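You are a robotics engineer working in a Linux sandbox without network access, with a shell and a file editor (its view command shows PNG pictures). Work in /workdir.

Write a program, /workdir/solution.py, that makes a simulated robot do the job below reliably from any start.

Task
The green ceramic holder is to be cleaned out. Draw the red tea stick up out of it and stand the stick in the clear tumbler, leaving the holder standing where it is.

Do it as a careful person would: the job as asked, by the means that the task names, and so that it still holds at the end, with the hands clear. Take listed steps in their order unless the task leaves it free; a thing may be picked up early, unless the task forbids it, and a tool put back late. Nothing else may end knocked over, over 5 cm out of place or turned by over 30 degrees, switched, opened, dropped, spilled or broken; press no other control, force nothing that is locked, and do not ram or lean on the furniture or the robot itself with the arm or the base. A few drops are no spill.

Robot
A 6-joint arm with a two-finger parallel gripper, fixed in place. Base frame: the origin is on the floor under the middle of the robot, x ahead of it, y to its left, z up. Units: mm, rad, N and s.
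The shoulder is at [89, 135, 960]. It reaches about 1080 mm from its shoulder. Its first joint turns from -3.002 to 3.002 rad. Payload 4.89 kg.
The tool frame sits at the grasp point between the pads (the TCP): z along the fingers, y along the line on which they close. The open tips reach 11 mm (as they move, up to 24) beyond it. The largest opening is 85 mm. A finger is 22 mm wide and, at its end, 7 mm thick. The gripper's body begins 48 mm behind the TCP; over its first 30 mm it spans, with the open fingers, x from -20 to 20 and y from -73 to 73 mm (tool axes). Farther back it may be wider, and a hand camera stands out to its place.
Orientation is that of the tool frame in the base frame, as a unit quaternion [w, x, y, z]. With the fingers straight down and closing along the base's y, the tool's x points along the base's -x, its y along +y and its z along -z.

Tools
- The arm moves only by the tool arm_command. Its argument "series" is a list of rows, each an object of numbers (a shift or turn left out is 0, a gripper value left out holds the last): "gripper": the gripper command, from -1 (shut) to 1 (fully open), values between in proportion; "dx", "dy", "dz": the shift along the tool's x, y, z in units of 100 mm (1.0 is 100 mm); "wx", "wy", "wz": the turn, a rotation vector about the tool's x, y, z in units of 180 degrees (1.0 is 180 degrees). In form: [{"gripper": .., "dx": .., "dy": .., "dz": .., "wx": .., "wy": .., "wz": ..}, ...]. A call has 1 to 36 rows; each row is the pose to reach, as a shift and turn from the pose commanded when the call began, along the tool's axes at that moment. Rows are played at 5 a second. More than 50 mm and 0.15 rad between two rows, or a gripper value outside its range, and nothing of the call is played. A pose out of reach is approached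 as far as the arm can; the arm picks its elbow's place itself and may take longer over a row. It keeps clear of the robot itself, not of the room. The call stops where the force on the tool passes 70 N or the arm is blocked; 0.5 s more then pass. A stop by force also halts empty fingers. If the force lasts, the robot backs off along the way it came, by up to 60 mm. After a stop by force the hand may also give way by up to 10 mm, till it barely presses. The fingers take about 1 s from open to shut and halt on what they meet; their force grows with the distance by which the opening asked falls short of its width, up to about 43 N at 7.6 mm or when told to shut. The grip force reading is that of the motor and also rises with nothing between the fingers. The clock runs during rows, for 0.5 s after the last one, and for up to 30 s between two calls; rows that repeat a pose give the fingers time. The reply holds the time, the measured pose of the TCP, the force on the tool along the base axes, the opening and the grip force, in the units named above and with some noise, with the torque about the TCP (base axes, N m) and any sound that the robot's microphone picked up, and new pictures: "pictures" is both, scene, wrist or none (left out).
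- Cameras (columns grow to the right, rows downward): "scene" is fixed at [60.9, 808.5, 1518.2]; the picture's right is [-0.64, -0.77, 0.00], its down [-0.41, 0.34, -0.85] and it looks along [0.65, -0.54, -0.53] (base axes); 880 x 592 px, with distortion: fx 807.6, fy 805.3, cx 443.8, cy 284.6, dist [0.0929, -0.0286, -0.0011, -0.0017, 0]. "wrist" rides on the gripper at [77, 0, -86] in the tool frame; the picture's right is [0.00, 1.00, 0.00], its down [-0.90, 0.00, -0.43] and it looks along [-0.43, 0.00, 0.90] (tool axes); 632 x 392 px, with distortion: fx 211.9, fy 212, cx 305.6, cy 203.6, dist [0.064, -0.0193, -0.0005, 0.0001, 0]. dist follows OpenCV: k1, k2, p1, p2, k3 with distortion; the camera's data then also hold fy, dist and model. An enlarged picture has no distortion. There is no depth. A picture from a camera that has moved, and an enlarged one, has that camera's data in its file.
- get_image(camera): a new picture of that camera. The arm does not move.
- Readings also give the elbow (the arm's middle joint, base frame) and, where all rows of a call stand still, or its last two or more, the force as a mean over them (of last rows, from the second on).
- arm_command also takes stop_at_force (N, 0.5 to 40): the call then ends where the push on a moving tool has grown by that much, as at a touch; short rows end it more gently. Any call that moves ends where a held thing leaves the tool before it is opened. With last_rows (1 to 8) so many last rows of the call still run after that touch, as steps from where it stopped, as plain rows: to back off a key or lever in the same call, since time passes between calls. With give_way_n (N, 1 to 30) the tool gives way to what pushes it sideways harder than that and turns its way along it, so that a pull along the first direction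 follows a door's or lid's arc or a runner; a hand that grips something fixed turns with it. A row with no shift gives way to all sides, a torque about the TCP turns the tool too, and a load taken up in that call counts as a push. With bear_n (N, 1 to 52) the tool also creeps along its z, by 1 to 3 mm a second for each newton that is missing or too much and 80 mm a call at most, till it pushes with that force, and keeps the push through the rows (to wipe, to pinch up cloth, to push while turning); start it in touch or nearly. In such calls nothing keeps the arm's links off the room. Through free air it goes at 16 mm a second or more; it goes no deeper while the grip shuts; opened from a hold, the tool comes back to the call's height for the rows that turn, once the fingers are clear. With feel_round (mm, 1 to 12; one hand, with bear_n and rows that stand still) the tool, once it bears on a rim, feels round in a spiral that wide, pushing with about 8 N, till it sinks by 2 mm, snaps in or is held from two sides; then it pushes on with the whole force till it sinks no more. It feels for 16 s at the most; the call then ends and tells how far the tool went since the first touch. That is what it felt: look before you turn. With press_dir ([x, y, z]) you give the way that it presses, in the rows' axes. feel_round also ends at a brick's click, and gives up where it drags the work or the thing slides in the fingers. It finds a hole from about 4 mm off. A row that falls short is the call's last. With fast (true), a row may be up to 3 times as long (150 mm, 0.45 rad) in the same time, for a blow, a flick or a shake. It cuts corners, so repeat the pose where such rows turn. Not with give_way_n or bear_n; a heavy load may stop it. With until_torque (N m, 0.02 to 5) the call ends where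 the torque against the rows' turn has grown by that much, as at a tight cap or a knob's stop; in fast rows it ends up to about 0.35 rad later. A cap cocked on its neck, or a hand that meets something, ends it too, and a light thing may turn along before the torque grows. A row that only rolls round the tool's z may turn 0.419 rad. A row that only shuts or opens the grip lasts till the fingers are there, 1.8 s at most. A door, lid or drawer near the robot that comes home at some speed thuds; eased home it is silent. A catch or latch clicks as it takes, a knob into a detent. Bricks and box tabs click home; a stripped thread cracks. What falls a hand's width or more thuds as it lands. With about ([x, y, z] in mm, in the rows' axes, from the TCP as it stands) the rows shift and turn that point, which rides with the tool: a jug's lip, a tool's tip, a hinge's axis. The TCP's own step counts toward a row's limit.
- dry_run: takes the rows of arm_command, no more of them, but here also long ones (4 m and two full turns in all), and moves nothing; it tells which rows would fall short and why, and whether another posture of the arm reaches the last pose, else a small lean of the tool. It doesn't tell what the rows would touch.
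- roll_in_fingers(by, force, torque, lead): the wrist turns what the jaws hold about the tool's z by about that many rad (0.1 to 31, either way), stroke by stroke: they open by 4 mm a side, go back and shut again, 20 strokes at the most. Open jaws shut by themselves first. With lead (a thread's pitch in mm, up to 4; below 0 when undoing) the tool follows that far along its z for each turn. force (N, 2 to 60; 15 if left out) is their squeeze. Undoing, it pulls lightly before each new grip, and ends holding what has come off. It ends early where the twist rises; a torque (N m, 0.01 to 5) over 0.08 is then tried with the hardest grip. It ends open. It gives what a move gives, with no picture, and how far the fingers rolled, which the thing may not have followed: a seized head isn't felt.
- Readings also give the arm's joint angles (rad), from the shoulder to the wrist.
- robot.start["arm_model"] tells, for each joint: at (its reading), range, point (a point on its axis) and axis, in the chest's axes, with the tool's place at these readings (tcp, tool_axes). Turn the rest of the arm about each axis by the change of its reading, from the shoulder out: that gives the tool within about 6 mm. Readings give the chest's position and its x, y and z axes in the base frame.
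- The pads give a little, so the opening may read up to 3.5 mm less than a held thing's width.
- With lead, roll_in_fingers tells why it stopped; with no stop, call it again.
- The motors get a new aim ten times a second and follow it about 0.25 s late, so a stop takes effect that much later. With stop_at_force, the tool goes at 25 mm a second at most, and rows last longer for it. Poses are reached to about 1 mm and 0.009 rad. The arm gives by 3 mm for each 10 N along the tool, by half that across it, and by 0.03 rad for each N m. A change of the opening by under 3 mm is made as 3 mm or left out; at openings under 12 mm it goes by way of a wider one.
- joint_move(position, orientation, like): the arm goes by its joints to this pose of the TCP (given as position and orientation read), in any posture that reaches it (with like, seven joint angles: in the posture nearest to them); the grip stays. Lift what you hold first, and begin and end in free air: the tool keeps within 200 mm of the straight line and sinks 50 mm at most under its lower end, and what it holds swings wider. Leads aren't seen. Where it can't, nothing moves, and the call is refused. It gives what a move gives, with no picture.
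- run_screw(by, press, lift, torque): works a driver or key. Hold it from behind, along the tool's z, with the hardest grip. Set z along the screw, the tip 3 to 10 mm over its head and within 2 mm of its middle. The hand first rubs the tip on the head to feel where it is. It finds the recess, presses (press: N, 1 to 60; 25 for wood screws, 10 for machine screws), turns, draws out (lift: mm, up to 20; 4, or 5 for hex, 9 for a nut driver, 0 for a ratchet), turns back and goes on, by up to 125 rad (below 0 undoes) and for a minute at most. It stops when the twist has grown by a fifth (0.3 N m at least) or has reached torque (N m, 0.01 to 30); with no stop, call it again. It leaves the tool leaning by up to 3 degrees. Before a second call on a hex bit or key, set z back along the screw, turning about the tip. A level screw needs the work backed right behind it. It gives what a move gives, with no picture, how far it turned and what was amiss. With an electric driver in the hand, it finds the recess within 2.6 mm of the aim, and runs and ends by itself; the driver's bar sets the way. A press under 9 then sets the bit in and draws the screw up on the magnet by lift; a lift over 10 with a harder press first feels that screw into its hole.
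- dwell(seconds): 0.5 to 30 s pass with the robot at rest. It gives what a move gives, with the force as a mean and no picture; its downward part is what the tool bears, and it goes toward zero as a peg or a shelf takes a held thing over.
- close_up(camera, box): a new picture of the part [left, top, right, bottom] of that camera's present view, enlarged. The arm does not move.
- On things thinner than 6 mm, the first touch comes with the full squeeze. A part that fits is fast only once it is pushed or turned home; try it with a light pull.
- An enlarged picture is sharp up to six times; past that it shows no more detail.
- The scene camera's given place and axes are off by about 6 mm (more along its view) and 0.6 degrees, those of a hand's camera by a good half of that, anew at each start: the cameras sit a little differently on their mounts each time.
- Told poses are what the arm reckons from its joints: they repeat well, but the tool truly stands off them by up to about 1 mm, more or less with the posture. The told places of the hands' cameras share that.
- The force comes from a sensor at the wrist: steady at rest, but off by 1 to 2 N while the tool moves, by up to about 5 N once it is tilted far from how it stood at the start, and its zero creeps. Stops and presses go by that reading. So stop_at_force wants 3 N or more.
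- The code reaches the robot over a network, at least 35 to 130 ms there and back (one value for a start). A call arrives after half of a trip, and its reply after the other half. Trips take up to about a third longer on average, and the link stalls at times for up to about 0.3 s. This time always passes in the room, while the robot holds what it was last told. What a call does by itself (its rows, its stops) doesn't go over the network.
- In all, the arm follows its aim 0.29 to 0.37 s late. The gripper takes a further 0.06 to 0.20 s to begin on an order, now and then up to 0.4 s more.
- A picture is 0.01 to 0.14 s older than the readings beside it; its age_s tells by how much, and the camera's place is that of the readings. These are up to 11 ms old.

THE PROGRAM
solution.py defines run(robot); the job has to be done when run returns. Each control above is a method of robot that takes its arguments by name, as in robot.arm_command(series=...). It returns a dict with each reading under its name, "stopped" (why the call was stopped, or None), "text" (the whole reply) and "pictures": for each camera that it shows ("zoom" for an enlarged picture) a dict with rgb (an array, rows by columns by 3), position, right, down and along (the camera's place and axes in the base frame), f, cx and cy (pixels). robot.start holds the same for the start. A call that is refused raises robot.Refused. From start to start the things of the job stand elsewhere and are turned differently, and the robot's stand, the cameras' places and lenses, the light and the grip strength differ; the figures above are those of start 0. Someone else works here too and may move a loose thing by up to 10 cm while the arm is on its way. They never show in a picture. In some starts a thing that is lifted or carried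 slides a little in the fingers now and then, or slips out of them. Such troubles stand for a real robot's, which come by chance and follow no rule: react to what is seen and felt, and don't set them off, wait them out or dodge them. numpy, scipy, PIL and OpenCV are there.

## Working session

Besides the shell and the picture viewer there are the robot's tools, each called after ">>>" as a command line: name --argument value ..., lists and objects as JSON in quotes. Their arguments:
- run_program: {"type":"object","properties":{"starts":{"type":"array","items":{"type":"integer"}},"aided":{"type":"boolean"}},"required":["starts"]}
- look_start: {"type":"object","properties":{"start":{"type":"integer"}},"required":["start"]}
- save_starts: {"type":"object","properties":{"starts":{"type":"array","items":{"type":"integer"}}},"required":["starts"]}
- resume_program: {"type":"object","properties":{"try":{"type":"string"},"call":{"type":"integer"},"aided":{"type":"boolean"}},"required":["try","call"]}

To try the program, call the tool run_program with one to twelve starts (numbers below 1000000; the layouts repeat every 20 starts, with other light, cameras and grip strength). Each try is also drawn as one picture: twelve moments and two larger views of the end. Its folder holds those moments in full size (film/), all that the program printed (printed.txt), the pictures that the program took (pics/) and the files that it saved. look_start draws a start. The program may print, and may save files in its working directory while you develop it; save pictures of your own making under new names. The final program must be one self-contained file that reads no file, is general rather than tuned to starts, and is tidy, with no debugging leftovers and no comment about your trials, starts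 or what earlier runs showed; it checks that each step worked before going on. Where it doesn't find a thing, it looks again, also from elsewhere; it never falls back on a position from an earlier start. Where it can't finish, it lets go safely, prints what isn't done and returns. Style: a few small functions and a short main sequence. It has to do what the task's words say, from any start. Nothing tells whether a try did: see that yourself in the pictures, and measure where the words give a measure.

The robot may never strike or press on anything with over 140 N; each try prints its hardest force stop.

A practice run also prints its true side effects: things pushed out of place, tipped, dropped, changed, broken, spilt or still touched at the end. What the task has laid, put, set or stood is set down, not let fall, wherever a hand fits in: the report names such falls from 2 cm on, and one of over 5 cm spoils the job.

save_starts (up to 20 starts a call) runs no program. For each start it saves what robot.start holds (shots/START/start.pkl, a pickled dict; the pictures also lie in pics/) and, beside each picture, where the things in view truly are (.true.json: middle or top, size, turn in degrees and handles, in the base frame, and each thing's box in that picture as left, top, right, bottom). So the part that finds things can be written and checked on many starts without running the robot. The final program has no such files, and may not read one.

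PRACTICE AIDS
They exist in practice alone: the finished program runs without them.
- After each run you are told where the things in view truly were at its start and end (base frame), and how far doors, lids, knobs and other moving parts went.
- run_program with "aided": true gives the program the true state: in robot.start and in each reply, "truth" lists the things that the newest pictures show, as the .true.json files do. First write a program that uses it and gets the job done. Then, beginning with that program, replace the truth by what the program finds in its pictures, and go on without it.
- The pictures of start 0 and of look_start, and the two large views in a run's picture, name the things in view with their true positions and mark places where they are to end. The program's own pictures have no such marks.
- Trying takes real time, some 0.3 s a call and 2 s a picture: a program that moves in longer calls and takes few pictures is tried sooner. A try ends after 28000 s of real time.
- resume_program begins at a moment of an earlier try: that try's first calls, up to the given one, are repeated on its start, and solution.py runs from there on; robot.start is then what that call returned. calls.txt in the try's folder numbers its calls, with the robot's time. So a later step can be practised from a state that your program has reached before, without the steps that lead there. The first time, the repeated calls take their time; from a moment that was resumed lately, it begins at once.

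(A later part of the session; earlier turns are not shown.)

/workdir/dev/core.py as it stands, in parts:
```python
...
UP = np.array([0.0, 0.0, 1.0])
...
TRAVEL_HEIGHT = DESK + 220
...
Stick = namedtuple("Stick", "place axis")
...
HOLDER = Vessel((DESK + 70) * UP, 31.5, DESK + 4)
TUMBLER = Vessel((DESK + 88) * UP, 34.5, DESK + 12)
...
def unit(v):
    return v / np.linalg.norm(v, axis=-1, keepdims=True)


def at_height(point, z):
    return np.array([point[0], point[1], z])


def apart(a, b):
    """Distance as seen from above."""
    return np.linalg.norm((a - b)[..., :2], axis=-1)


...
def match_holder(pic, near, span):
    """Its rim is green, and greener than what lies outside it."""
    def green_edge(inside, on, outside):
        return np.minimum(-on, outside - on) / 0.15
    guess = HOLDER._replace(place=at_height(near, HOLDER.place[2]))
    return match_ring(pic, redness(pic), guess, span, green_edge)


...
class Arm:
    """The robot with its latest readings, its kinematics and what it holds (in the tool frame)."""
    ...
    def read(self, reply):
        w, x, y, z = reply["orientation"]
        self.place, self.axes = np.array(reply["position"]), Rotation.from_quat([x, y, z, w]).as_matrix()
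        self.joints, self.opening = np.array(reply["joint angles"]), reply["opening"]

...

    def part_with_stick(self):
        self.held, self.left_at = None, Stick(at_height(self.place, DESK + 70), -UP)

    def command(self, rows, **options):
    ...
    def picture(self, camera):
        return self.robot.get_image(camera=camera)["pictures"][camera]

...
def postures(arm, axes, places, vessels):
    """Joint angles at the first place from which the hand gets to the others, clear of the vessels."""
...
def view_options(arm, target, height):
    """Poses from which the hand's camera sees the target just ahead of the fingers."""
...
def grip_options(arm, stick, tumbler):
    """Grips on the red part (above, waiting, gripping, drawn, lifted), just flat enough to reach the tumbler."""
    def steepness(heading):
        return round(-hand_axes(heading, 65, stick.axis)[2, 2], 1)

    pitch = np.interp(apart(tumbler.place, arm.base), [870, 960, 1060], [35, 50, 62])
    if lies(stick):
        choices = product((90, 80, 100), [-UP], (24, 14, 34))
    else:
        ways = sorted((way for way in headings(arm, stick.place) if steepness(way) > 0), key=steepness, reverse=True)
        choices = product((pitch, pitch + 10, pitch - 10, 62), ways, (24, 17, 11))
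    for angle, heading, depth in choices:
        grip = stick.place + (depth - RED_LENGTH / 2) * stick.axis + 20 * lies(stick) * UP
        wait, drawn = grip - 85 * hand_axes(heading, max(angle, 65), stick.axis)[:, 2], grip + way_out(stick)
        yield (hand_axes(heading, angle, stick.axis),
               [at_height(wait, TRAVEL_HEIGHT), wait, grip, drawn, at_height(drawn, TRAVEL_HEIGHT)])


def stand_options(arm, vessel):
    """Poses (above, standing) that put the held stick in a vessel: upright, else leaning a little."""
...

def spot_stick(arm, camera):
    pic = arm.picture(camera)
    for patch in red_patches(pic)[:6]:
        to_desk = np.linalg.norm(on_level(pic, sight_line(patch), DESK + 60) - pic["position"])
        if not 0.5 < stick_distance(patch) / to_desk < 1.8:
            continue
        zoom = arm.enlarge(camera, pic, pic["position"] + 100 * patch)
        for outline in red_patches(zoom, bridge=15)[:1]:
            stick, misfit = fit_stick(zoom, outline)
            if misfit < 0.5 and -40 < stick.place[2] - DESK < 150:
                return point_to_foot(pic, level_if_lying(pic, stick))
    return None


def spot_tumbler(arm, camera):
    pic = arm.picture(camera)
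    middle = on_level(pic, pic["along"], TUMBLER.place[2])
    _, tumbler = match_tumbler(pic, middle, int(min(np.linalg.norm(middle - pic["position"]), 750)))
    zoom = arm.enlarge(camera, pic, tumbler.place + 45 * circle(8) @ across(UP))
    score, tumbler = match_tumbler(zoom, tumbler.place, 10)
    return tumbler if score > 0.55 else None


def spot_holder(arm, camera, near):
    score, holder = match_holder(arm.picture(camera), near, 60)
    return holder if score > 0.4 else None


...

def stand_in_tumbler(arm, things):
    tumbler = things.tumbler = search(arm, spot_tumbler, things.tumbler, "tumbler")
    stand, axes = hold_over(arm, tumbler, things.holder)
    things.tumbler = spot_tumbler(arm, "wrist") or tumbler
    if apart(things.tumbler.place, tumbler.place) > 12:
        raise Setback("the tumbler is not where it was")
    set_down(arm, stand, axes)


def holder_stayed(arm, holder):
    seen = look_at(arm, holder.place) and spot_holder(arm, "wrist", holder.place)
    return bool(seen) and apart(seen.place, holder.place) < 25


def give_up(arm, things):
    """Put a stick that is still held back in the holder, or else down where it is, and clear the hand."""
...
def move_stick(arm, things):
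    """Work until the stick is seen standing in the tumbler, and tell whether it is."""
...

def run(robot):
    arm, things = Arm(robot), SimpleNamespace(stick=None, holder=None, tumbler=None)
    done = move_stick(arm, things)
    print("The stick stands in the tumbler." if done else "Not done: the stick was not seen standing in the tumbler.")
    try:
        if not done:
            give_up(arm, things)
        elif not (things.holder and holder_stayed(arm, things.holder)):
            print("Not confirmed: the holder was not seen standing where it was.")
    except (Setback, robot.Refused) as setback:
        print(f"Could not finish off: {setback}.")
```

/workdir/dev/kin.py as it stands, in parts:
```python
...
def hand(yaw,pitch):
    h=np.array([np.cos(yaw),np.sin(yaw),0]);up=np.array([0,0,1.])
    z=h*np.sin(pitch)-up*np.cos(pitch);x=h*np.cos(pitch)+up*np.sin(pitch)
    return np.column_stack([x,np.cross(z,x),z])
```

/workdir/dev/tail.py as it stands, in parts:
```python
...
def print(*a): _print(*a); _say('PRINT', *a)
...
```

>>> run_program --starts '[0,1,2,3,4,7,9,11,12,13,16,18]' --aided true

```text
start 0: the program ran to its end; ended at 55 s after 50 calls; force stops 0; side effects: none; picture: runs/016_start0/film.png
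truly, at the start (base frame, mm): tea stick middle [627.0, 413.0, 946.0], turned 158.0 degrees; tumbler middle [684.0, 618.0, 924.0], turned -62.0 degrees; tea stick holder middle [640.0, 408.0, 915.0], turned 158.0 degrees
truly, at the end (base frame, mm): tea stick middle [685.0, 617.0, 954.0], turned 167.0 degrees; tumbler middle [684.0, 618.0, 924.0], turned -62.0 degrees; tea stick holder middle [640.0, 408.0, 915.0], turned 158.0 degrees
truly, parts that move: top drawer slides from 0 (shut) to 370 (open) mm: 0 at the start, 0 to 0 on the way, 0 at the end
The stick stands in the tumbler.

start 1: the program ran to its end; ended at 66 s after 72 calls; force stops 0; side effects: none; picture: runs/016_start1/film.png
truly, at the start (base frame, mm): tea stick middle [482.0, 710.0, 946.0], turned -68.0 degrees; tumbler middle [848.0, 616.0, 924.0], turned -24.0 degrees; tea stick holder middle [477.0, 723.0, 915.0], turned -68.0 degrees; mug middle [195.0, 720.0, 928.0], turned -75.0 degrees; kettle switch middle [-12.0, 683.0, 918.0], turned to 0.0 degrees (shut 0.0, open 14.0); kettle lid middle [-64.0, 781.0, 1095.0], turned to -0.0 degrees (shut 0.0, open 82.0); mug middle [325.0, 720.0, 928.0], turned -110.0 degrees
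truly, at the end (base frame, mm): tea stick middle [847.0, 620.0, 954.0], turned -85.0 degrees; tumbler middle [848.0, 616.0, 924.0], turned -23.0 degrees; tea stick holder middle [477.0, 723.0, 915.0], turned -68.0 degrees; mug middle [325.0, 720.0, 928.0], turned -110.0 degrees; mug middle [195.0, 720.0, 928.0], turned -75.0 degrees; teaspoon middle [260.0, 803.0, 891.0], turned 0.0 degrees; coaster middle [485.0, 860.0, 883.0], turned -75.0 degrees; tea tray middle [260.0, 815.0, 889.0], turned -90.0 degrees; teaspoon middle [260.0, 835.0, 891.0], turned 0.0 degrees; sponge middle [610.0, 860.0, 895.0]; sugar dish middle [325.0, 915.0, 906.0], turned -90.0 degrees; night light middle [740.0, 767.0, 901.0], turned 96.0 degrees
truly, parts that move: kettle switch turns from 0 (shut) to 14 (open) degrees: 0 at the start, 0 to 0 on the way, 0 at the end; kettle lid turns from 0 (shut) to 82 (open) degrees: -0 at the start, -0 to -0 on the way, -0 at the end; spray bottle trigger turns from 0 (shut) to 20 (open) degrees: -0 at the start, -0 to -0 on the way, -0 at the end
Setback: the stick is not where it was.
Setback: the stick did not come down on the vessel's floor.
The stick stands in the tumbler.

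start 2: the program ran to its end; ended at 73 s after 73 calls; force stops 0; side effects: none; picture: runs/016_start2/film.png
truly, at the start (base frame, mm): tea stick middle [630.0, 191.0, 946.0], turned -16.0 degrees; tumbler middle [1117.0, -28.0, 924.0], turned 78.0 degrees; tea stick holder middle [617.0, 195.0, 915.0], turned -16.0 degrees; mug middle [647.0, 442.0, 928.0], turned -120.0 degrees
truly, at the end (base frame, mm): tea stick middle [1112.0, -27.0, 954.0], turned -44.0 degrees; tumbler middle [1117.0, -28.0, 924.0], turned 78.0 degrees; tea stick holder middle [617.0, 195.0, 915.0], turned -16.0 degrees; mug middle [739.0, 350.0, 928.0], turned -155.0 degrees; mug middle [647.0, 442.0, 928.0], turned -120.0 degrees
truly, parts that move: kettle switch turns from 0 (shut) to 14 (open) degrees: 0 at the start, 0 to 0 on the way, 0 at the end
Setback: the stick is not where it was.
Setback: the stick did not come down on the vessel's floor.
The stick stands in the tumbler.

start 3: the program ran to its end; ended at 53 s after 60 calls; force stops 0; side effects: none; picture: runs/016_start3/film.png
truly, at the start (base frame, mm): tea stick middle [673.0, 493.0, 946.0], turned 5.0 degrees; tumbler middle [541.0, 441.0, 924.0], turned -44.0 degrees; tea stick holder middle [659.0, 492.0, 915.0], turned 5.0 degrees
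truly, at the end (base frame, mm): tea stick middle [520.0, 431.0, 954.0], turned 13.0 degrees; tumbler middle [540.0, 441.0, 924.0], turned -44.0 degrees; tea stick holder middle [659.0, 492.0, 915.0], turned 5.0 degrees
truly, parts that move: top drawer slides from 0 (shut) to 370 (open) mm: 0 at the start, 0 to 0 on the way, 0 at the end
Setback: the stick is not where it was.
The stick stands in the tumbler.

start 4: the program ran to its end; ended at 53 s after 54 calls; force stops 0; side effects: none; picture: runs/016_start4/film.png
truly, at the start (base frame, mm): tea stick middle [274.0, 433.0, 946.0], turned -20.0 degrees; tumbler middle [689.0, 507.0, 924.0], turned 175.0 degrees; tea stick holder middle [261.0, 438.0, 915.0], turned -20.0 degrees; mug middle [95.0, 670.0, 928.0], turned -75.0 degrees; mug middle [225.0, 670.0, 928.0], turned -110.0 degrees; kettle lid middle [-164.0, 731.0, 1095.0], turned to -0.0 degrees (shut 0.0, open 82.0); kettle switch middle [-112.0, 633.0, 918.0], turned to 0.0 degrees (shut 0.0, open 14.0)
truly, at the end (base frame, mm): tea stick middle [688.0, 509.0, 954.0], turned -74.0 degrees; tumbler middle [689.0, 507.0, 924.0], turned 175.0 degrees; tea stick holder middle [261.0, 438.0, 915.0], turned -20.0 degrees; mug middle [225.0, 670.0, 928.0], turned -110.0 degrees
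truly, parts that move: kettle lid turns from 0 (shut) to 82 (open) degrees: -0 at the start, -0 to -0 on the way, -0 at the end; kettle switch turns from 0 (shut) to 14 (open) degrees: 0 at the start, 0 to 0 on the way, 0 at the end
The stick stands in the tumbler.

start 7: the program ran to its end; ended at 51 s after 50 calls; force stops 0; side effects: none; picture: runs/016_start7/film.png
truly, at the start (base frame, mm): tea stick middle [552.0, 634.0, 946.0], turned -169.0 degrees; tumbler middle [727.0, 376.0, 924.0], turned 69.0 degrees; tea stick holder middle [566.0, 637.0, 915.0], turned -169.0 degrees; mug middle [145.0, 720.0, 928.0], turned -75.0 degrees; mug middle [275.0, 720.0, 928.0], turned -110.0 degrees; kettle switch middle [-63.0, 683.0, 918.0], turned to 0.0 degrees (shut 0.0, open 14.0); kettle lid middle [-115.0, 781.0, 1095.0], turned to -0.0 degrees (shut 0.0, open 82.0)
truly, at the end (base frame, mm): tea stick middle [727.0, 378.0, 954.0], turned 171.0 degrees; tumbler middle [727.0, 376.0, 924.0], turned 69.0 degrees; tea stick holder middle [566.0, 637.0, 915.0], turned -168.0 degrees; mug middle [275.0, 720.0, 928.0], turned -110.0 degrees; night light middle [690.0, 767.0, 901.0], turned 96.0 degrees; top drawer middle [566.0, 544.0, 702.0], slid to 0.0 (shut 0.0, open 370.0); sponge middle [560.0, 860.0, 895.0]; coaster middle [435.0, 860.0, 883.0], turned -75.0 degrees
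truly, parts that move: kettle switch turns from 0 (shut) to 14 (open) degrees: 0 at the start, 0 to 0 on the way, 0 at the end; kettle lid turns from 0 (shut) to 82 (open) degrees: -0 at the start, -0 to -0 on the way, -0 at the end; top drawer slides from 0 (shut) to 370 (open) mm: 0 at the start, 0 to 0 on the way, 0 at the end; spray bottle trigger turns from 0 (shut) to 20 (open) degrees: -0 at the start, -0 to -0 on the way, -0 at the end
The stick stands in the tumbler.

start 9: the program ran to its end; ended at 56 s after 60 calls; force stops 0; side effects: none; picture: runs/016_start9/film.png
truly, at the start (base frame, mm): tea stick middle [157.0, 442.0, 946.0], turned 157.0 degrees; tumbler middle [608.0, 667.0, 924.0], turned 8.0 degrees; tea stick holder middle [170.0, 437.0, 915.0], turned 157.0 degrees
truly, at the end (base frame, mm): tea stick middle [608.0, 667.0, 954.0], turned 84.0 degrees; tumbler middle [608.0, 667.0, 924.0], turned 8.0 degrees; tea stick holder middle [170.0, 437.0, 915.0], turned 157.0 degrees
The stick stands in the tumbler.

start 11: the program ran to its end; ended at 51 s after 50 calls; force stops 0; side effects: none; picture: runs/016_start11/film.png
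truly, at the start (base frame, mm): tea stick middle [596.0, 436.0, 946.0], turned -5.0 degrees; tumbler middle [688.0, 440.0, 924.0], turned -89.0 degrees; tea stick holder middle [582.0, 437.0, 915.0], turned -5.0 degrees
truly, at the end (base frame, mm): tea stick middle [689.0, 442.0, 954.0], turned -8.0 degrees; tumbler middle [688.0, 440.0, 924.0], turned -88.0 degrees; tea stick holder middle [582.0, 437.0, 915.0], turned -5.0 degrees
truly, parts that move: top drawer slides from 0 (shut) to 370 (open) mm: 0 at the start, 0 to 0 on the way, 0 at the end
The stick stands in the tumbler.

start 12: the program ran to its end; ended at 71 s after 72 calls; force stops 0; side effects: none; picture: runs/016_start12/film.png
truly, at the start (base frame, mm): tea stick middle [285.0, 527.0, 946.0], turned 42.0 degrees; tumbler middle [755.0, 626.0, 924.0], turned 64.0 degrees; tea stick holder middle [274.0, 518.0, 915.0], turned 42.0 degrees
truly, at the end (base frame, mm): tea stick middle [755.0, 621.0, 954.0], turned 4.0 degrees; tumbler middle [755.0, 626.0, 924.0], turned 64.0 degrees; tea stick holder middle [274.0, 518.0, 915.0], turned 42.0 degrees; mug middle [325.0, 770.0, 928.0], turned -110.0 degrees
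truly, parts that move: kettle switch turns from 0 (shut) to 14 (open) degrees: 0 at the start, 0 to 0 on the way, 0 at the end
Setback: the stick is not where it was.
Setback: the stick did not come down on the vessel's floor.
The stick stands in the tumbler.

start 13: the program ran to its end; ended at 67 s after 76 calls; force stops 0; side effects: none; picture: runs/016_start13/film.png
truly, at the start (base frame, mm): tea stick middle [339.0, 547.0, 946.0], turned 55.0 degrees; tumbler middle [731.0, 778.0, 924.0], turned 173.0 degrees; tea stick holder middle [331.0, 536.0, 915.0], turned 55.0 degrees
truly, at the end (base frame, mm): tea stick middle [732.0, 778.0, 954.0], turned 35.0 degrees; tumbler middle [731.0, 778.0, 924.0], turned 173.0 degrees; tea stick holder middle [331.0, 536.0, 915.0], turned 55.0 degrees; mug middle [225.0, 770.0, 928.0], turned -110.0 degrees
truly, parts that move: top drawer slides from 0 (shut) to 370 (open) mm: 0 at the start, 0 to 0 on the way, 0 at the end; spray bottle trigger turns from 0 (shut) to 20 (open) degrees: -0 at the start, -0 to -0 on the way, -0 at the end
Setback: the stick is not where it was.
Setback: the stick did not come down on the vessel's floor.
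The stick stands in the tumbler.

start 16: the program ran to its end; ended at 52 s after 52 calls; force stops 0; side effects: none; picture: runs/016_start16/film.png
truly, at the start (base frame, mm): tea stick middle [651.0, 425.0, 946.0], turned -71.0 degrees; tumbler middle [699.0, 533.0, 924.0], turned 94.0 degrees; tea stick holder middle [646.0, 438.0, 915.0], turned -71.0 degrees
truly, at the end (base frame, mm): tea stick middle [700.0, 535.0, 954.0], turned -66.0 degrees; tumbler middle [699.0, 533.0, 924.0], turned 94.0 degrees; tea stick holder middle [646.0, 438.0, 915.0], turned -71.0 degrees
truly, parts that move: top drawer slides from 0 (shut) to 370 (open) mm: 0 at the start, 0 to 0 on the way, 0 at the end
The stick stands in the tumbler.

start 18: the program ran to its end; ended at 65 s after 70 calls; force stops 0; side effects: none; picture: runs/016_start18/film.png
truly, at the start (base frame, mm): tea stick middle [554.0, 695.0, 946.0], turned 120.0 degrees; tumbler middle [474.0, 434.0, 924.0], turned 147.0 degrees; tea stick holder middle [561.0, 683.0, 915.0], turned 120.0 degrees
truly, at the end (base frame, mm): tea stick middle [474.0, 435.0, 954.0], turned 120.0 degrees; tumbler middle [474.0, 434.0, 924.0], turned 147.0 degrees; tea stick holder middle [561.0, 683.0, 915.0], turned 120.0 degrees; mug middle [275.0, 770.0, 928.0], turned -110.0 degrees; night light middle [690.0, 817.0, 901.0], turned 96.0 degrees; top drawer middle [566.0, 594.0, 702.0], slid to 0.0 (shut 0.0, open 370.0); sponge middle [560.0, 910.0, 895.0]; coaster middle [435.0, 910.0, 883.0], turned -75.0 degrees
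truly, parts that move: top drawer slides from 0 (shut) to 370 (open) mm: 0 at the start, 0 to 0 on the way, 0 at the end
Setback: the stick is not where it was.
Setback: the tumbler is not where it was.
The stick stands in the tumbler.
```

```bash
cd /workdir; for d in runs/016_*; do echo == $d; grep MISLEAD $d/log.txt | head -4; done
```

```text
== runs/016_start0
MISLEAD 0 spot_tumbler [15.48 85.32  0.  ]
MISLEAD 0 spot_stick [-68.72   3.24   0.  ]
== runs/016_start1
MISLEAD 2 spot_tumbler [ 66.45 -12.15   0.  ]
MISLEAD 2 spot_stick [-25.35  41.79   0.  ]
MISLEAD wrist spot_stick [-13.94  22.99   0.  ]
MISLEAD wrist spot_tumbler [36.55 -6.68  0.  ]
== runs/016_start11
MISLEAD 0 spot_tumbler [ 46.55 -50.66   0.  ]
MISLEAD 0 spot_stick [ 60.3  -54.12   0.  ]
== runs/016_start12
MISLEAD 2 spot_tumbler [ 55.5  -73.63   0.  ]
MISLEAD 2 spot_stick [-12.99  57.03   0.  ]
MISLEAD wrist spot_stick [-7.14 31.36  0.  ]
MISLEAD wrist spot_tumbler [ 30.53 -40.5    0.  ]
== runs/016_start13
MISLEAD 2 spot_tumbler [61.68 14.61  0.  ]
MISLEAD 2 spot_stick [-42.5 -19.2   0. ]
MISLEAD wrist spot_stick [-23.38 -10.56   0.  ]
MISLEAD wrist spot_tumbler [33.92  8.04  0.  ]
== runs/016_start16
MISLEAD 0 spot_tumbler [-81.47 -51.35   0.  ]
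MISLEAD 0 spot_stick [ 66.08 -23.16   0.  ]
== runs/016_start18
MISLEAD 2 spot_tumbler [ 15.39 -83.07   0.  ]
MISLEAD 2 spot_stick [-57.99 -15.15   0.  ]
MISLEAD wrist spot_stick [-31.89  -8.33   0.  ]
MISLEAD wrist spot_tumbler [  8.46 -45.69   0.  ]
== runs/016_start2
MISLEAD 2 spot_tumbler [-32.27 -29.75   0.  ]
MISLEAD 2 spot_stick [52.37 37.84  0.  ]
MISLEAD wrist spot_stick [28.8  20.81  0.  ]
MISLEAD wrist spot_tumbler [-17.75 -16.36   0.  ]
== runs/016_start3
MISLEAD 2 spot_tumbler [-36.16 -17.16   0.  ]
MISLEAD 2 spot_stick [-23.12 -65.73   0.  ]
MISLEAD wrist spot_stick [-12.71 -36.15   0.  ]
MISLEAD wrist spot_tumbler [-19.89  -9.44   0.  ]
== runs/016_start4
MISLEAD 1 spot_tumbler [ 6.14 70.35  0.  ]
MISLEAD 1 spot_stick [75.88  1.6   0.  ]
== runs/016_start7
MISLEAD 1 spot_tumbler [ 75.61 -37.44   0.  ]
MISLEAD 1 spot_stick [48.48 -3.52  0.  ]
== runs/016_start9
MISLEAD 1 spot_tumbler [83.58 10.02  0.  ]
MISLEAD 1 spot_stick [66.46 17.61  0.  ]
```

```bash
cd /workdir; sed -i 's/choices = product((pitch, pitch + 10, pitch - 10, 62), ways, (24, 17, 11))/choices = product((pitch, pitch + 10, pitch - 10, 62, 35), ways, (24, 17, 11))/' dev/core.py
cat > dev/feas.py <<'EOF'
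import pickle,sys,time
sys.path.insert(0,'dev')
from core import *
from multiprocessing import Pool
st=pickle.load(open('shots/18/start.pkl','rb'))
def first(arm,opts,ves):
    for n,(axes,places) in enumerate(opts):
        for q in postures(arm,axes,places,ves): return n,axes,places
def one(seed):
    rng=np.random.default_rng(seed); arm=Arm(SimpleNamespace(start=st))
    def rnd(lo,hi):
        a=np.radians(rng.uniform(-25,85)); return arm.base*[1,1,0]+rng.uniform(lo,hi)*np.array([np.cos(a),np.sin(a),0])
    h=rnd(420,1060)
    while True:
        if seed%2:
            a=rng.uniform(0,7); t=h+rng.uniform(85,140)*np.array([np.cos(a),np.sin(a),0])
        else: t=rnd(420,1080)
        if apart(t,h)>85 and 420<apart(t,arm.base)<1080: break
    H=HOLDER._replace(place=at_height(h,950)); T=TUMBLER._replace(place=at_height(t,968))
    a=rng.uniform(0,7); s=Stick(at_height(h+14*np.array([np.cos(a),np.sin(a),0]),981.5),-UP)
    t0=time.time()
    v=first(arm,view_options(arm,s.place,TRAVEL_HEIGHT),()); w=first(arm,view_options(arm,T.place,TRAVEL_HEIGHT),())
    g=first(arm,grip_options(arm,s,T),(H,T)); r=None
    if g:
        bp=g[1]*[1,0,1]; arm.held=Stick((s.place-g[2][2])@bp,unit(s.axis@bp))
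        r=first(arm,stand_options(arm,T),(T,H))
    return seed,int(apart(h,arm.base)),int(apart(t,arm.base)),int(apart(h,t)),v and v[0],w and w[0],g and g[0],r and r[0],round(time.time()-t0,1)
if __name__=='__main__':
    with Pool(4) as p: R=p.map(one,range(400))
    bad=[r for r in R if None in r]; print(len(bad),'without a way'); [print(b) for b in bad]
    print('leaning set-down'); [print(r) for r in R if r[7] and r[7]>=8]
    print('slowest',max(r[-1] for r in R))
EOF
OMP_NUM_THREADS=1 timeout 550 python dev/feas.py
```

```text
0 without a way
leaning set-down
(55, 977, 1068, 97, 0, 0, 0, 8, 0.6)
(60, 437, 1073, 726, 0, 0, 0, 8, 0.5)
(230, 750, 1075, 1410, 0, 0, 0, 8, 0.5)
(231, 977, 1074, 107, 0, 0, 0, 8, 0.5)
(323, 954, 1069, 125, 0, 0, 0, 8, 0.2)
(381, 1024, 1076, 117, 0, 0, 0, 8, 0.5)
slowest 4.9
```

```bash
cd /workdir; python - <<'EOF'
p='dev/core.py'; s=open(p).read()
def rep(a,b):
    global s
    assert s.count(a)==1,(s.count(a),a); s=s.replace(a,b)
rep('''def spot_stick(arm, camera):
''','''def spot_stick(arm, camera):
    """The first red patch that, enlarged, has the stick's size and outline; or None."""
''')
rep('''def spot_tumbler(arm, camera):
''','''def spot_tumbler(arm, camera):
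    """The best match for its rim in the whole view, if that holds up when enlarged; or None."""
''')
rep('''def stand_in_tumbler(arm, things):
''','''def stand_in_tumbler(arm, things):
    """Look where the tumbler is now, carry the stick over it and set it down inside."""
''')
rep('''    def part_with_stick(self):
''','''    def part_with_stick(self):
        """The stick is no longer held; it is to be looked for under the hand."""
''')
rep('''        self.held, self.left_at = None, Stick''','''        self.held, self.left_at = None, Stick''')
rep('''def run(robot):
    arm, things = Arm(robot), SimpleNamespace(stick=None, holder=None, tumbler=None)
    done = move_stick(arm, things)
    print("The stick stands in the tumbler." if done else "Not done: the stick was not seen standing in the tumbler.")
    try:
        if not done:
            give_up(arm, things)
        elif not (things.holder and holder_stayed(arm, things.holder)):
            print("Not confirmed: the holder was not seen standing where it was.")
    except (Setback, robot.Refused) as setback:
''','''def run(robot):
    arm, things = Arm(robot), SimpleNamespace(stick=None, holder=None, tumbler=None)
    try:
        if move_stick(arm, things):
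            print("The stick stands in the tumbler.")
            if not (things.holder and holder_stayed(arm, things.holder)):
                print("Not confirmed: the holder was not seen standing where it was.")
        else:
            print("Not done: the stick was not seen standing in the tumbler.")
            give_up(arm, things)
    except (Setback, robot.Refused) as setback:
''')
open(p,'w').write(s)
EOF
python -m pyflakes dev/core.py 2>&1 | head; awk 'length>120{print FILENAME": "FNR": "length}' dev/core.py; sed -n '/^# -* choosing poses/,$p' dev/core.py
```

```text
python3.13: No module named pyflakes
# ---------------------------------------------------------------- choosing poses

def headings(arm, place):
    """Level directions to come from: outward first, more from the side close to the robot."""
    x, y, _ = place - arm.base
    best = np.interp(np.hypot(x, y), [450, 650], [45, 12])
    angles = np.arctan2(y, x) + np.radians(best + np.array([0, 15, 30, -35, -55, 55, -80, 80]))
    return [np.array([np.cos(angle), np.sin(angle), 0]) for angle in angles]


def clearance(arm, joints, vessels):
    """The least gap of hand and wrist to the vessels' walls and, but for the tips, to the desk."""
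    place, axes, pivots, spindles = arm.forward(joints)
    spheres = np.vstack([TIPS, HAND])
    centres = np.vstack([place + spheres[:, :3] @ axes.T, pivots[4:6], pivots[5] + 30 * spindles[5]])
    radii = np.r_[spheres[:, 3], 62, 52, 55]
    gaps = [(centres[:, 2] - DESK - radii)[len(TIPS):].min()]
    for vessel in filter(None, vessels):
        above = np.maximum(centres[:, 2] - vessel.place[2], 0)
        gaps.append((np.hypot(apart(centres, vessel.place) - vessel.radius, above) - radii).min())
    return min(gaps)


def postures(arm, axes, places, vessels):
    """Joint angles at the first place from which the hand gets to the others, clear of the vessels."""
    x, y, _ = places[0] - arm.base
    for roll in (2.6, -2.6, 0.0):
        chain = [np.array([np.arctan2(y, x) - 0.3, 0.5, 0, 1.5, 2.4, 1.4, roll])]
        for place in places:
            joints = arm.inverse(place, axes, chain[-1])
            if joints is None or clearance(arm, joints, vessels) < 3:
                break
            chain.append(joints)
        else:
            if np.abs(np.diff(chain[1:], axis=0)).max(initial=0) < 1.2:
                yield chain[1]


def approach(arm, options, vessels=()):
    """Travel to the start of the first option (axes, places) that works, and return it; or None."""
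    arm.rise()
    for axes, places in options:
        for joints in postures(arm, axes, places, vessels):
            if arm.can_follow(arm.route(joints, 16)[1:] + [(place, axes) for place in places]):
                arm.travel(joints)
                return axes, places
    return None


def view_options(arm, target, height):
    """Poses from which the hand's camera sees the target just ahead of the fingers."""
    for heading, pitch in product(headings(arm, target), (45, 58, 32)):
        axes = hand_axes(heading, pitch)
        offset, ray = axes @ CAMERA, axes @ unit(np.array([-0.28, 0, 1]))
        eye = target + ray * (height + offset[2] - target[2]) / ray[2]
        yield axes, [eye - offset]


def way_out(stick):
    """The shift that takes a stick clear of what it stands in or lies on."""
    return 75 * (UP if lies(stick) else -stick.axis)


def grip_options(arm, stick, tumbler):
    """Grips on the red part (above, waiting, gripping, drawn, lifted), just flat enough to reach the tumbler."""
    def steepness(heading):
        return round(-hand_axes(heading, 65, stick.axis)[2, 2], 1)

    pitch = np.interp(apart(tumbler.place, arm.base), [870, 960, 1060], [35, 50, 62])
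    if lies(stick):
        choices = product((90, 80, 100), [-UP], (24, 14, 34))
    else:
        ways = sorted((way for way in headings(arm, stick.place) if steepness(way) > 0), key=steepness, reverse=True)
        choices = product((pitch, pitch + 10, pitch - 10, 62, 35), ways, (24, 17, 11))
    for angle, heading, depth in choices:
        grip = stick.place + (depth - RED_LENGTH / 2) * stick.axis + 20 * lies(stick) * UP
        wait, drawn = grip - 85 * hand_axes(heading, max(angle, 65), stick.axis)[:, 2], grip + way_out(stick)
        yield (hand_axes(heading, angle, stick.axis),
               [at_height(wait, TRAVEL_HEIGHT), wait, grip, drawn, at_height(drawn, TRAVEL_HEIGHT)])


def stand_options(arm, vessel):
    """Poses (above, standing) that put the held stick in a vessel: upright, else leaning a little."""
    upright = np.degrees(np.arctan2(-arm.held.axis[0], arm.held.axis[2]))
    for lean, heading in product((0, 5, -5, 10, -10, 16, -16), headings(arm, vessel.place)):
        axes = hand_axes(heading, max(min(upright, 66), upright - 18) + lean)
        low = axes @ foot(arm.held)
        stand = at_height(vessel.place - low + 38 * axes @ arm.held.axis, vessel.floor - low[2])
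        yield axes, [at_height(stand, max(TRAVEL_HEIGHT, vessel.place[2] + 28 - low[2])), stand]


# ---------------------------------------------------------------- finding things

def spot_stick(arm, camera):
    """The first red patch that, enlarged, has the stick's size and outline; or None."""
    pic = arm.picture(camera)
    for patch in red_patches(pic)[:6]:
        to_desk = np.linalg.norm(on_level(pic, sight_line(patch), DESK + 60) - pic["position"])
        if not 0.5 < stick_distance(patch) / to_desk < 1.8:
            continue
        zoom = arm.enlarge(camera, pic, pic["position"] + 100 * patch)
        for outline in red_patches(zoom, bridge=15)[:1]:
            stick, misfit = fit_stick(zoom, outline)
            if misfit < 0.5 and -40 < stick.place[2] - DESK < 150:
                return point_to_foot(pic, level_if_lying(pic, stick))
    return None


def spot_tumbler(arm, camera):
    """The best match for its rim in the whole view, if that holds up when enlarged; or None."""
    pic = arm.picture(camera)
    middle = on_level(pic, pic["along"], TUMBLER.place[2])
    _, tumbler = match_tumbler(pic, middle, int(min(np.linalg.norm(middle - pic["position"]), 750)))
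    zoom = arm.enlarge(camera, pic, tumbler.place + 45 * circle(8) @ across(UP))
    score, tumbler = match_tumbler(zoom, tumbler.place, 10)
    return tumbler if score > 0.55 else None


def spot_holder(arm, camera, near):
    score, holder = match_holder(arm.picture(camera), near, 60)
    return holder if score > 0.4 else None


def look_at(arm, target, height=TRAVEL_HEIGHT):
    return approach(arm, view_options(arm, target, height)) is not None


def search(arm, spot, last, name):
    """Find a thing with the hand's camera: where it was last, where any camera shows it, all round."""
    views = [(arm.base + at_height(reach * way, DESK - arm.base[2]), TRAVEL_HEIGHT + 100)
             for way, reach in product(circle(12)[[1, 2, 0, 3, 11]], (600, 850))]
    last = last or spot(arm, "scene")
    if last:
        nearer = last.place - 110 * headings(arm, last.place)[0]
        views = [(last.place, TRAVEL_HEIGHT), (nearer, TRAVEL_HEIGHT + 50)] + views
    for target, height in views:
        for _ in range(3):
            if not look_at(arm, target, height):
                break
            found = spot(arm, "wrist")
            if found and apart(found.place, target) < 60:
                return found
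            found = found or spot(arm, "scene")
            if not found:
                break
            target, height = found.place, TRAVEL_HEIGHT
    raise Setback(f"the {name} is nowhere to be seen")


def take_stock(arm, things):
    """Bring the places of stick, holder and tumbler up to date."""
    arm.rise()
    arm.grip(40)
    things.tumbler = things.tumbler or spot_tumbler(arm, "scene")
    things.stick = search(arm, spot_stick, arm.left_at or things.stick, "stick")
    arm.left_at = None
    things.holder = spot_holder(arm, "wrist", things.stick.place) or things.holder
    things.tumbler = spot_tumbler(arm, "wrist") or things.tumbler or search(arm, spot_tumbler, None, "tumbler")


# ---------------------------------------------------------------- the steps

def close_in(arm, things):
    """Bring the open fingers round the stick's red part; returns the stick as last seen."""
    planned = settle(things.stick, things.holder)
    option = approach(arm, grip_options(arm, planned, things.tumbler), (things.holder, things.tumbler))
    if not option:
        raise Setback("no grip on the stick is in reach and clear")
    axes, (_, wait, grip, *_) = option
    arm.line(wait, axes)
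    stick = spot_stick(arm, "wrist")
    if not stick or apart(stick.place, planned.place) > 15 or stick.axis @ planned.axis < 0.99:
        raise Setback("the stick is not where it was")
    stick = settle(stick, things.holder)
    grip = grip + stick.place - planned.place
    if arm.line(grip + 14 * lies(stick) * UP, axes, step=5, touch=6):
        arm.line(wait)
        raise Setback("the hand met something on its way to the stick")
    if lies(stick):
        arm.line(arm.place - 28 * UP, step=1.2, touch=4)
        arm.line(arm.place + 2.5 * UP)
    return stick


def draw_out(arm, things):
    """Grip the stick and draw it up, clear of the holder."""
    stick = close_in(arm, things)
    arm.grip(0)
    if abs(arm.opening - 2 * STICK_RADIUS) > 3.5:
        arm.grip(30)
        raise Setback("the fingers missed the stick")
    between_pads = arm.axes * [1, 0, 1]
    arm.held = Stick((stick.place - arm.place) @ between_pads, unit(stick.axis @ between_pads))
    if arm.line(arm.place + way_out(stick), step=5, touch=8):
        let_go(arm)
        raise Setback("the stick is caught")
    arm.rise()


def hold_over(arm, vessel, other):
    """Carry the stick over a vessel; returns the pose in which it will stand there."""
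    option = approach(arm, stand_options(arm, vessel), (vessel, other))
    if not option:
        raise Setback("the vessel is out of reach")
    axes, (above, stand) = option
    arm.line(above, axes)
    return stand, axes


def set_down(arm, stand, axes):
    """Lower the stick until its foot is felt on the vessel's floor, then let go."""
    arm.line(stand + 15 * UP, axes, step=5, touch=6)
    touched = arm.line(stand - 8 * UP, axes, step=1.2, touch=4)
    if not touched or arm.place[2] > stand[2] + 40:
        raise Setback("the stick did not come down on the vessel's floor")
    let_go(arm)


def let_go(arm):
    """Open a little, slowly, and lift the hand off the stick."""
    arm.part_with_stick()
    arm.grip(30, stages=4)
    arm.line(arm.place + 50 * UP, step=10)


def stand_in_tumbler(arm, things):
    """Look where the tumbler is now, carry the stick over it and set it down inside."""
    tumbler = things.tumbler = search(arm, spot_tumbler, things.tumbler, "tumbler")
    stand, axes = hold_over(arm, tumbler, things.holder)
    things.tumbler = spot_tumbler(arm, "wrist") or tumbler
    if apart(things.tumbler.place, tumbler.place) > 12:
        raise Setback("the tumbler is not where it was")
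    set_down(arm, stand, axes)


def holder_stayed(arm, holder):
    seen = look_at(arm, holder.place) and spot_holder(arm, "wrist", holder.place)
    return bool(seen) and apart(seen.place, holder.place) < 25


def give_up(arm, things):
    """Put a stick that is still held back in the holder, or else down where it is, and clear the hand."""
    if arm.held and things.holder:
        with suppress(Setback):
            look_at(arm, things.holder.place)
            holder = spot_holder(arm, "wrist", things.holder.place) or things.holder
            set_down(arm, *hold_over(arm, holder, things.tumbler))
    if arm.held and arm.line(at_height(arm.place, DESK + 40), step=2.5, touch=4):
        let_go(arm)
    arm.rise()


def move_stick(arm, things):
    """Work until the stick is seen standing in the tumbler, and tell whether it is."""
    for _ in range(ATTEMPTS):
        try:
            if not arm.held:
                take_stock(arm, things)
                if stands_in(things.stick, things.tumbler):
                    return True
                draw_out(arm, things)
            stand_in_tumbler(arm, things)
        except (Setback, arm.robot.Refused) as setback:
            print(f"Setback: {setback}.")
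    return False


def run(robot):
    arm, things = Arm(robot), SimpleNamespace(stick=None, holder=None, tumbler=None)
    try:
        if move_stick(arm, things):
            print("The stick stands in the tumbler.")
            if not (things.holder and holder_stayed(arm, things.holder)):
                print("Not confirmed: the holder was not seen standing where it was.")
        else:
            print("Not done: the stick was not seen standing in the tumbler.")
            give_up(arm, things)
    except (Setback, robot.Refused) as setback:
        print(f"Could not finish off: {setback}.")
```

```bash
cd /workdir; python - <<'EOF'
p='dev/core.py'; s=open(p).read()
s=s.replace('def spot_holder(arm, camera, near):\n    score, holder = match_holder(arm.picture(camera), near, 60)','def spot_holder(arm, near):\n    score, holder = match_holder(arm.picture("wrist"), near, 60)').replace('spot_holder(arm, "wrist", ','spot_holder(arm, ')
open(p,'w').write(s)
EOF
grep -n spot_holder dev/core.py
cat > dev/blind.py <<'EOF'

# ---- practice only: the tumbler is never seen once the stick is held
ATTEMPTS = 1
_st = spot_tumbler
def spot_tumbler(arm, camera): return None if arm.held else _st(arm, camera)
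EOF
cat dev/core.py dev/blind.py dev/tail.py > solution.py
```

```text
478:def spot_holder(arm, near):
516:    things.holder = spot_holder(arm, things.stick.place) or things.holder
596:    seen = look_at(arm, holder.place) and spot_holder(arm, holder.place)
605:            holder = spot_holder(arm, things.holder.place) or things.holder
```

>>> run_program --starts '[0,2,4,9,13,15,17,19]' --aided true

```text
start 0: the program ran to its end; ended at 87 s after 64 calls; force stops 0; side effects: none; picture: runs/017_start0/film.png
truly, at the start (base frame, mm): tea stick middle [627.0, 413.0, 946.0], turned 158.0 degrees; tumbler middle [684.0, 618.0, 924.0], turned -62.0 degrees; tea stick holder middle [640.0, 408.0, 915.0], turned 158.0 degrees
truly, at the end (base frame, mm): tea stick middle [636.0, 401.0, 946.0], turned 164.0 degrees; tumbler middle [684.0, 618.0, 924.0], turned -62.0 degrees; tea stick holder middle [640.0, 408.0, 915.0], turned 158.0 degrees; night light middle [740.0, 767.0, 901.0], turned 96.0 degrees
truly, parts that move: top drawer slides from 0 (shut) to 370 (open) mm: 0 at the start, 0 to 0 on the way, 0 at the end
Setback: the tumbler is nowhere to be seen.
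Not done: the stick was not seen standing in the tumbler.

start 2: the program ran to its end; ended at 88 s after 65 calls; force stops 0; side effects: none; picture: runs/017_start2/film.png
truly, at the start (base frame, mm): tea stick middle [630.0, 191.0, 946.0], turned -16.0 degrees; tumbler middle [1117.0, -28.0, 924.0], turned 78.0 degrees; tea stick holder middle [617.0, 195.0, 915.0], turned -16.0 degrees; mug middle [647.0, 442.0, 928.0], turned -120.0 degrees
truly, at the end (base frame, mm): tea stick middle [611.0, 194.0, 946.0], turned -13.0 degrees; tumbler middle [1117.0, -28.0, 924.0], turned 78.0 degrees; tea stick holder middle [617.0, 195.0, 915.0], turned -16.0 degrees; mug middle [739.0, 350.0, 928.0], turned -155.0 degrees; mug middle [647.0, 442.0, 928.0], turned -120.0 degrees; teaspoon middle [752.0, 455.0, 891.0], turned -45.0 degrees; tea tray middle [760.0, 463.0, 889.0], turned -135.0 degrees; teaspoon middle [774.0, 477.0, 891.0], turned -45.0 degrees; coaster middle [951.0, 336.0, 883.0], turned -120.0 degrees; kettle switch middle [474.0, 563.0, 918.0], turned to 0.0 degrees (shut 0.0, open 14.0); sugar dish middle [877.0, 488.0, 906.0], turned -135.0 degrees
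truly, parts that move: kettle switch turns from 0 (shut) to 14 (open) degrees: 0 at the start, 0 to 0 on the way, 0 at the end; kettle lid turns from 0 (shut) to 82 (open) degrees: -0 at the start, -0 to -0 on the way, -0 at the end
Setback: the tumbler is nowhere to be seen.
Not done: the stick was not seen standing in the tumbler.

start 4: the program ran to its end; ended at 84 s after 64 calls; force stops 0; side effects: none; picture: runs/017_start4/film.png
truly, at the start (base frame, mm): tea stick middle [274.0, 433.0, 946.0], turned -20.0 degrees; tumbler middle [689.0, 507.0, 924.0], turned 175.0 degrees; tea stick holder middle [261.0, 438.0, 915.0], turned -20.0 degrees; mug middle [95.0, 670.0, 928.0], turned -75.0 degrees; mug middle [225.0, 670.0, 928.0], turned -110.0 degrees; kettle lid middle [-164.0, 731.0, 1095.0], turned to -0.0 degrees (shut 0.0, open 82.0); kettle switch middle [-112.0, 633.0, 918.0], turned to 0.0 degrees (shut 0.0, open 14.0)
truly, at the end (base frame, mm): tea stick middle [267.0, 418.0, 944.0], turned -20.0 degrees; tumbler middle [689.0, 507.0, 924.0], turned 175.0 degrees; tea stick holder middle [261.0, 438.0, 915.0], turned -20.0 degrees; mug middle [225.0, 670.0, 928.0], turned -110.0 degrees; mug middle [95.0, 670.0, 928.0], turned -75.0 degrees; teaspoon middle [160.0, 753.0, 891.0], turned 0.0 degrees; tea tray middle [160.0, 765.0, 889.0], turned -90.0 degrees; teaspoon middle [160.0, 785.0, 891.0], turned 0.0 degrees
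truly, parts that move: kettle lid turns from 0 (shut) to 82 (open) degrees: -0 at the start, -0 to -0 on the way, -0 at the end; kettle switch turns from 0 (shut) to 14 (open) degrees: 0 at the start, 0 to 0 on the way, 0 at the end
Setback: the tumbler is nowhere to be seen.
Not done: the stick was not seen standing in the tumbler.

start 9: the program ran to its end; ended at 89 s after 72 calls; force stops 0; side effects: none; picture: runs/017_start9/film.png
truly, at the start (base frame, mm): tea stick middle [157.0, 442.0, 946.0], turned 157.0 degrees; tumbler middle [608.0, 667.0, 924.0], turned 8.0 degrees; tea stick holder middle [170.0, 437.0, 915.0], turned 157.0 degrees
truly, at the end (base frame, mm): tea stick middle [171.0, 433.0, 946.0], turned 156.0 degrees; tumbler middle [608.0, 667.0, 924.0], turned 8.0 degrees; tea stick holder middle [170.0, 437.0, 915.0], turned 157.0 degrees; mug middle [225.0, 770.0, 928.0], turned -110.0 degrees; mug middle [95.0, 770.0, 928.0], turned -75.0 degrees
truly, parts that move: kettle switch turns from 0 (shut) to 14 (open) degrees: 0 at the start, 0 to 0 on the way, 0 at the end
Setback: the tumbler is nowhere to be seen.
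Not done: the stick was not seen standing in the tumbler.

start 13: the program ran to its end; ended at 86 s after 68 calls; force stops 0; side effects: none; picture: runs/017_start13/film.png
truly, at the start (base frame, mm): tea stick middle [339.0, 547.0, 946.0], turned 55.0 degrees; tumbler middle [731.0, 778.0, 924.0], turned 173.0 degrees; tea stick holder middle [331.0, 536.0, 915.0], turned 55.0 degrees
truly, at the end (base frame, mm): tea stick middle [332.0, 535.0, 946.0], turned 57.0 degrees; tumbler middle [731.0, 778.0, 924.0], turned 173.0 degrees; tea stick holder middle [331.0, 536.0, 915.0], turned 55.0 degrees; mug middle [225.0, 770.0, 928.0], turned -110.0 degrees; mug middle [95.0, 770.0, 928.0], turned -75.0 degrees; teaspoon middle [160.0, 853.0, 891.0], turned 0.0 degrees; tea tray middle [160.0, 865.0, 889.0], turned -90.0 degrees; teaspoon middle [160.0, 885.0, 891.0], turned 0.0 degrees; coaster middle [385.0, 910.0, 883.0], turned -75.0 degrees; top drawer middle [516.0, 594.0, 702.0], slid to 0.0 (shut 0.0, open 370.0)
truly, parts that move: top drawer slides from 0 (shut) to 370 (open) mm: 0 at the start, 0 to 0 on the way, 0 at the end; spray bottle trigger turns from 0 (shut) to 20 (open) degrees: -0 at the start, -0 to -0 on the way, -0 at the end
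Setback: the tumbler is nowhere to be seen.
Not done: the stick was not seen standing in the tumbler.

start 15: the program ran to its end; ended at 84 s after 64 calls; force stops 0; side effects: none; picture: runs/017_start15/film.png
truly, at the start (base frame, mm): tea stick middle [661.0, 571.0, 946.0], turned 99.0 degrees; tumbler middle [627.0, 454.0, 924.0], turned -160.0 degrees; tea stick holder middle [663.0, 557.0, 915.0], turned 99.0 degrees; mug middle [325.0, 670.0, 928.0], turned -110.0 degrees
truly, at the end (base frame, mm): tea stick middle [659.0, 556.0, 946.0], turned 98.0 degrees; tumbler middle [627.0, 454.0, 924.0], turned -160.0 degrees; tea stick holder middle [663.0, 557.0, 915.0], turned 99.0 degrees; night light middle [740.0, 717.0, 901.0], turned 96.0 degrees; sponge middle [610.0, 810.0, 895.0]; coaster middle [485.0, 810.0, 883.0], turned -75.0 degrees; mug middle [325.0, 670.0, 928.0], turned -110.0 degrees; spray bottle middle [625.0, 934.0, 1015.0], turned -15.0 degrees; water bottle middle [920.0, 850.0, 986.0], turned -90.0 degrees; pen middle [755.0, 900.0, 885.0], turned -78.0 degrees
Setback: the tumbler is nowhere to be seen.
Not done: the stick was not seen standing in the tumbler.

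start 17: the program ran to its end; ended at 85 s after 64 calls; force stops 0; side effects: none; picture: runs/017_start17/film.png
truly, at the start (base frame, mm): tea stick middle [556.0, 659.0, 946.0], turned -87.0 degrees; tumbler middle [779.0, 598.0, 924.0], turned -134.0 degrees; tea stick holder middle [555.0, 673.0, 915.0], turned -87.0 degrees
truly, at the end (base frame, mm): tea stick middle [553.0, 665.0, 946.0], turned -87.0 degrees; tumbler middle [779.0, 598.0, 924.0], turned -134.0 degrees; tea stick holder middle [555.0, 673.0, 915.0], turned -87.0 degrees; night light middle [640.0, 767.0, 901.0], turned 96.0 degrees; sponge middle [510.0, 860.0, 895.0]; spray bottle trigger middle [490.0, 993.0, 1105.0], turned to -0.0 degrees (shut 0.0, open 20.0); coaster middle [385.0, 860.0, 883.0], turned -75.0 degrees; spray bottle middle [525.0, 984.0, 1015.0], turned -15.0 degrees; lid middle [820.0, 900.0, 1090.0], turned -90.0 degrees; pen middle [655.0, 950.0, 885.0], turned -78.0 degrees; mug middle [225.0, 720.0, 928.0], turned -110.0 degrees; water bottle middle [820.0, 900.0, 986.0], turned -90.0 degrees; lid middle [820.0, 980.0, 1090.0], turned -90.0 degrees; coaster middle [385.0, 975.0, 883.0], turned -90.0 degrees; top drawer middle [516.0, 544.0, 702.0], slid to 0.0 (shut 0.0, open 370.0); water bottle middle [820.0, 980.0, 986.0], turned -90.0 degrees
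truly, parts that move: top drawer slides from 0 (shut) to 370 (open) mm: 0 at the start, 0 to 0 on the way, 0 at the end; spray bottle trigger turns from 0 (shut) to 20 (open) degrees: -0 at the start, -0 to -0 on the way, -0 at the end
Setback: the tumbler is nowhere to be seen.
Not done: the stick was not seen standing in the tumbler.

start 19: the program ran to its end; ended at 83 s after 65 calls; force stops 0; side effects: none; picture: runs/017_start19/film.png
truly, at the start (base frame, mm): tea stick middle [321.0, 481.0, 946.0], turned 11.0 degrees; tumbler middle [572.0, 580.0, 924.0], turned -148.0 degrees; tea stick holder middle [307.0, 478.0, 915.0], turned 11.0 degrees
truly, at the end (base frame, mm): tea stick middle [311.0, 469.0, 946.0], turned 12.0 degrees; tumbler middle [572.0, 580.0, 924.0], turned -148.0 degrees; tea stick holder middle [307.0, 478.0, 915.0], turned 11.0 degrees; mug middle [325.0, 670.0, 928.0], turned -110.0 degrees; mug middle [195.0, 670.0, 928.0], turned -75.0 degrees; teaspoon middle [260.0, 753.0, 891.0], turned 0.0 degrees; tea tray middle [260.0, 765.0, 889.0], turned -90.0 degrees; teaspoon middle [260.0, 785.0, 891.0], turned 0.0 degrees; kettle switch middle [-13.0, 633.0, 918.0], turned to 0.0 degrees (shut 0.0, open 14.0); coaster middle [485.0, 810.0, 883.0], turned -75.0 degrees; sugar dish middle [325.0, 865.0, 906.0], turned -90.0 degrees
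truly, parts that move: kettle switch turns from 0 (shut) to 14 (open) degrees: 0 at the start, 0 to 0 on the way, 0 at the end
Setback: the tumbler is nowhere to be seen.
Not done: the stick was not seen standing in the tumbler.
```

```bash
cd /workdir; cp dev/core.py solution.py; grep -n -i -E "truth|open\(|pickle|debug|trial|start [0-9]" solution.py; wc -l solution.py; md5sum solution.py
```

```text
638 solution.py
8443b18b19cdd0805dc4e792a8a84262  solution.py
```

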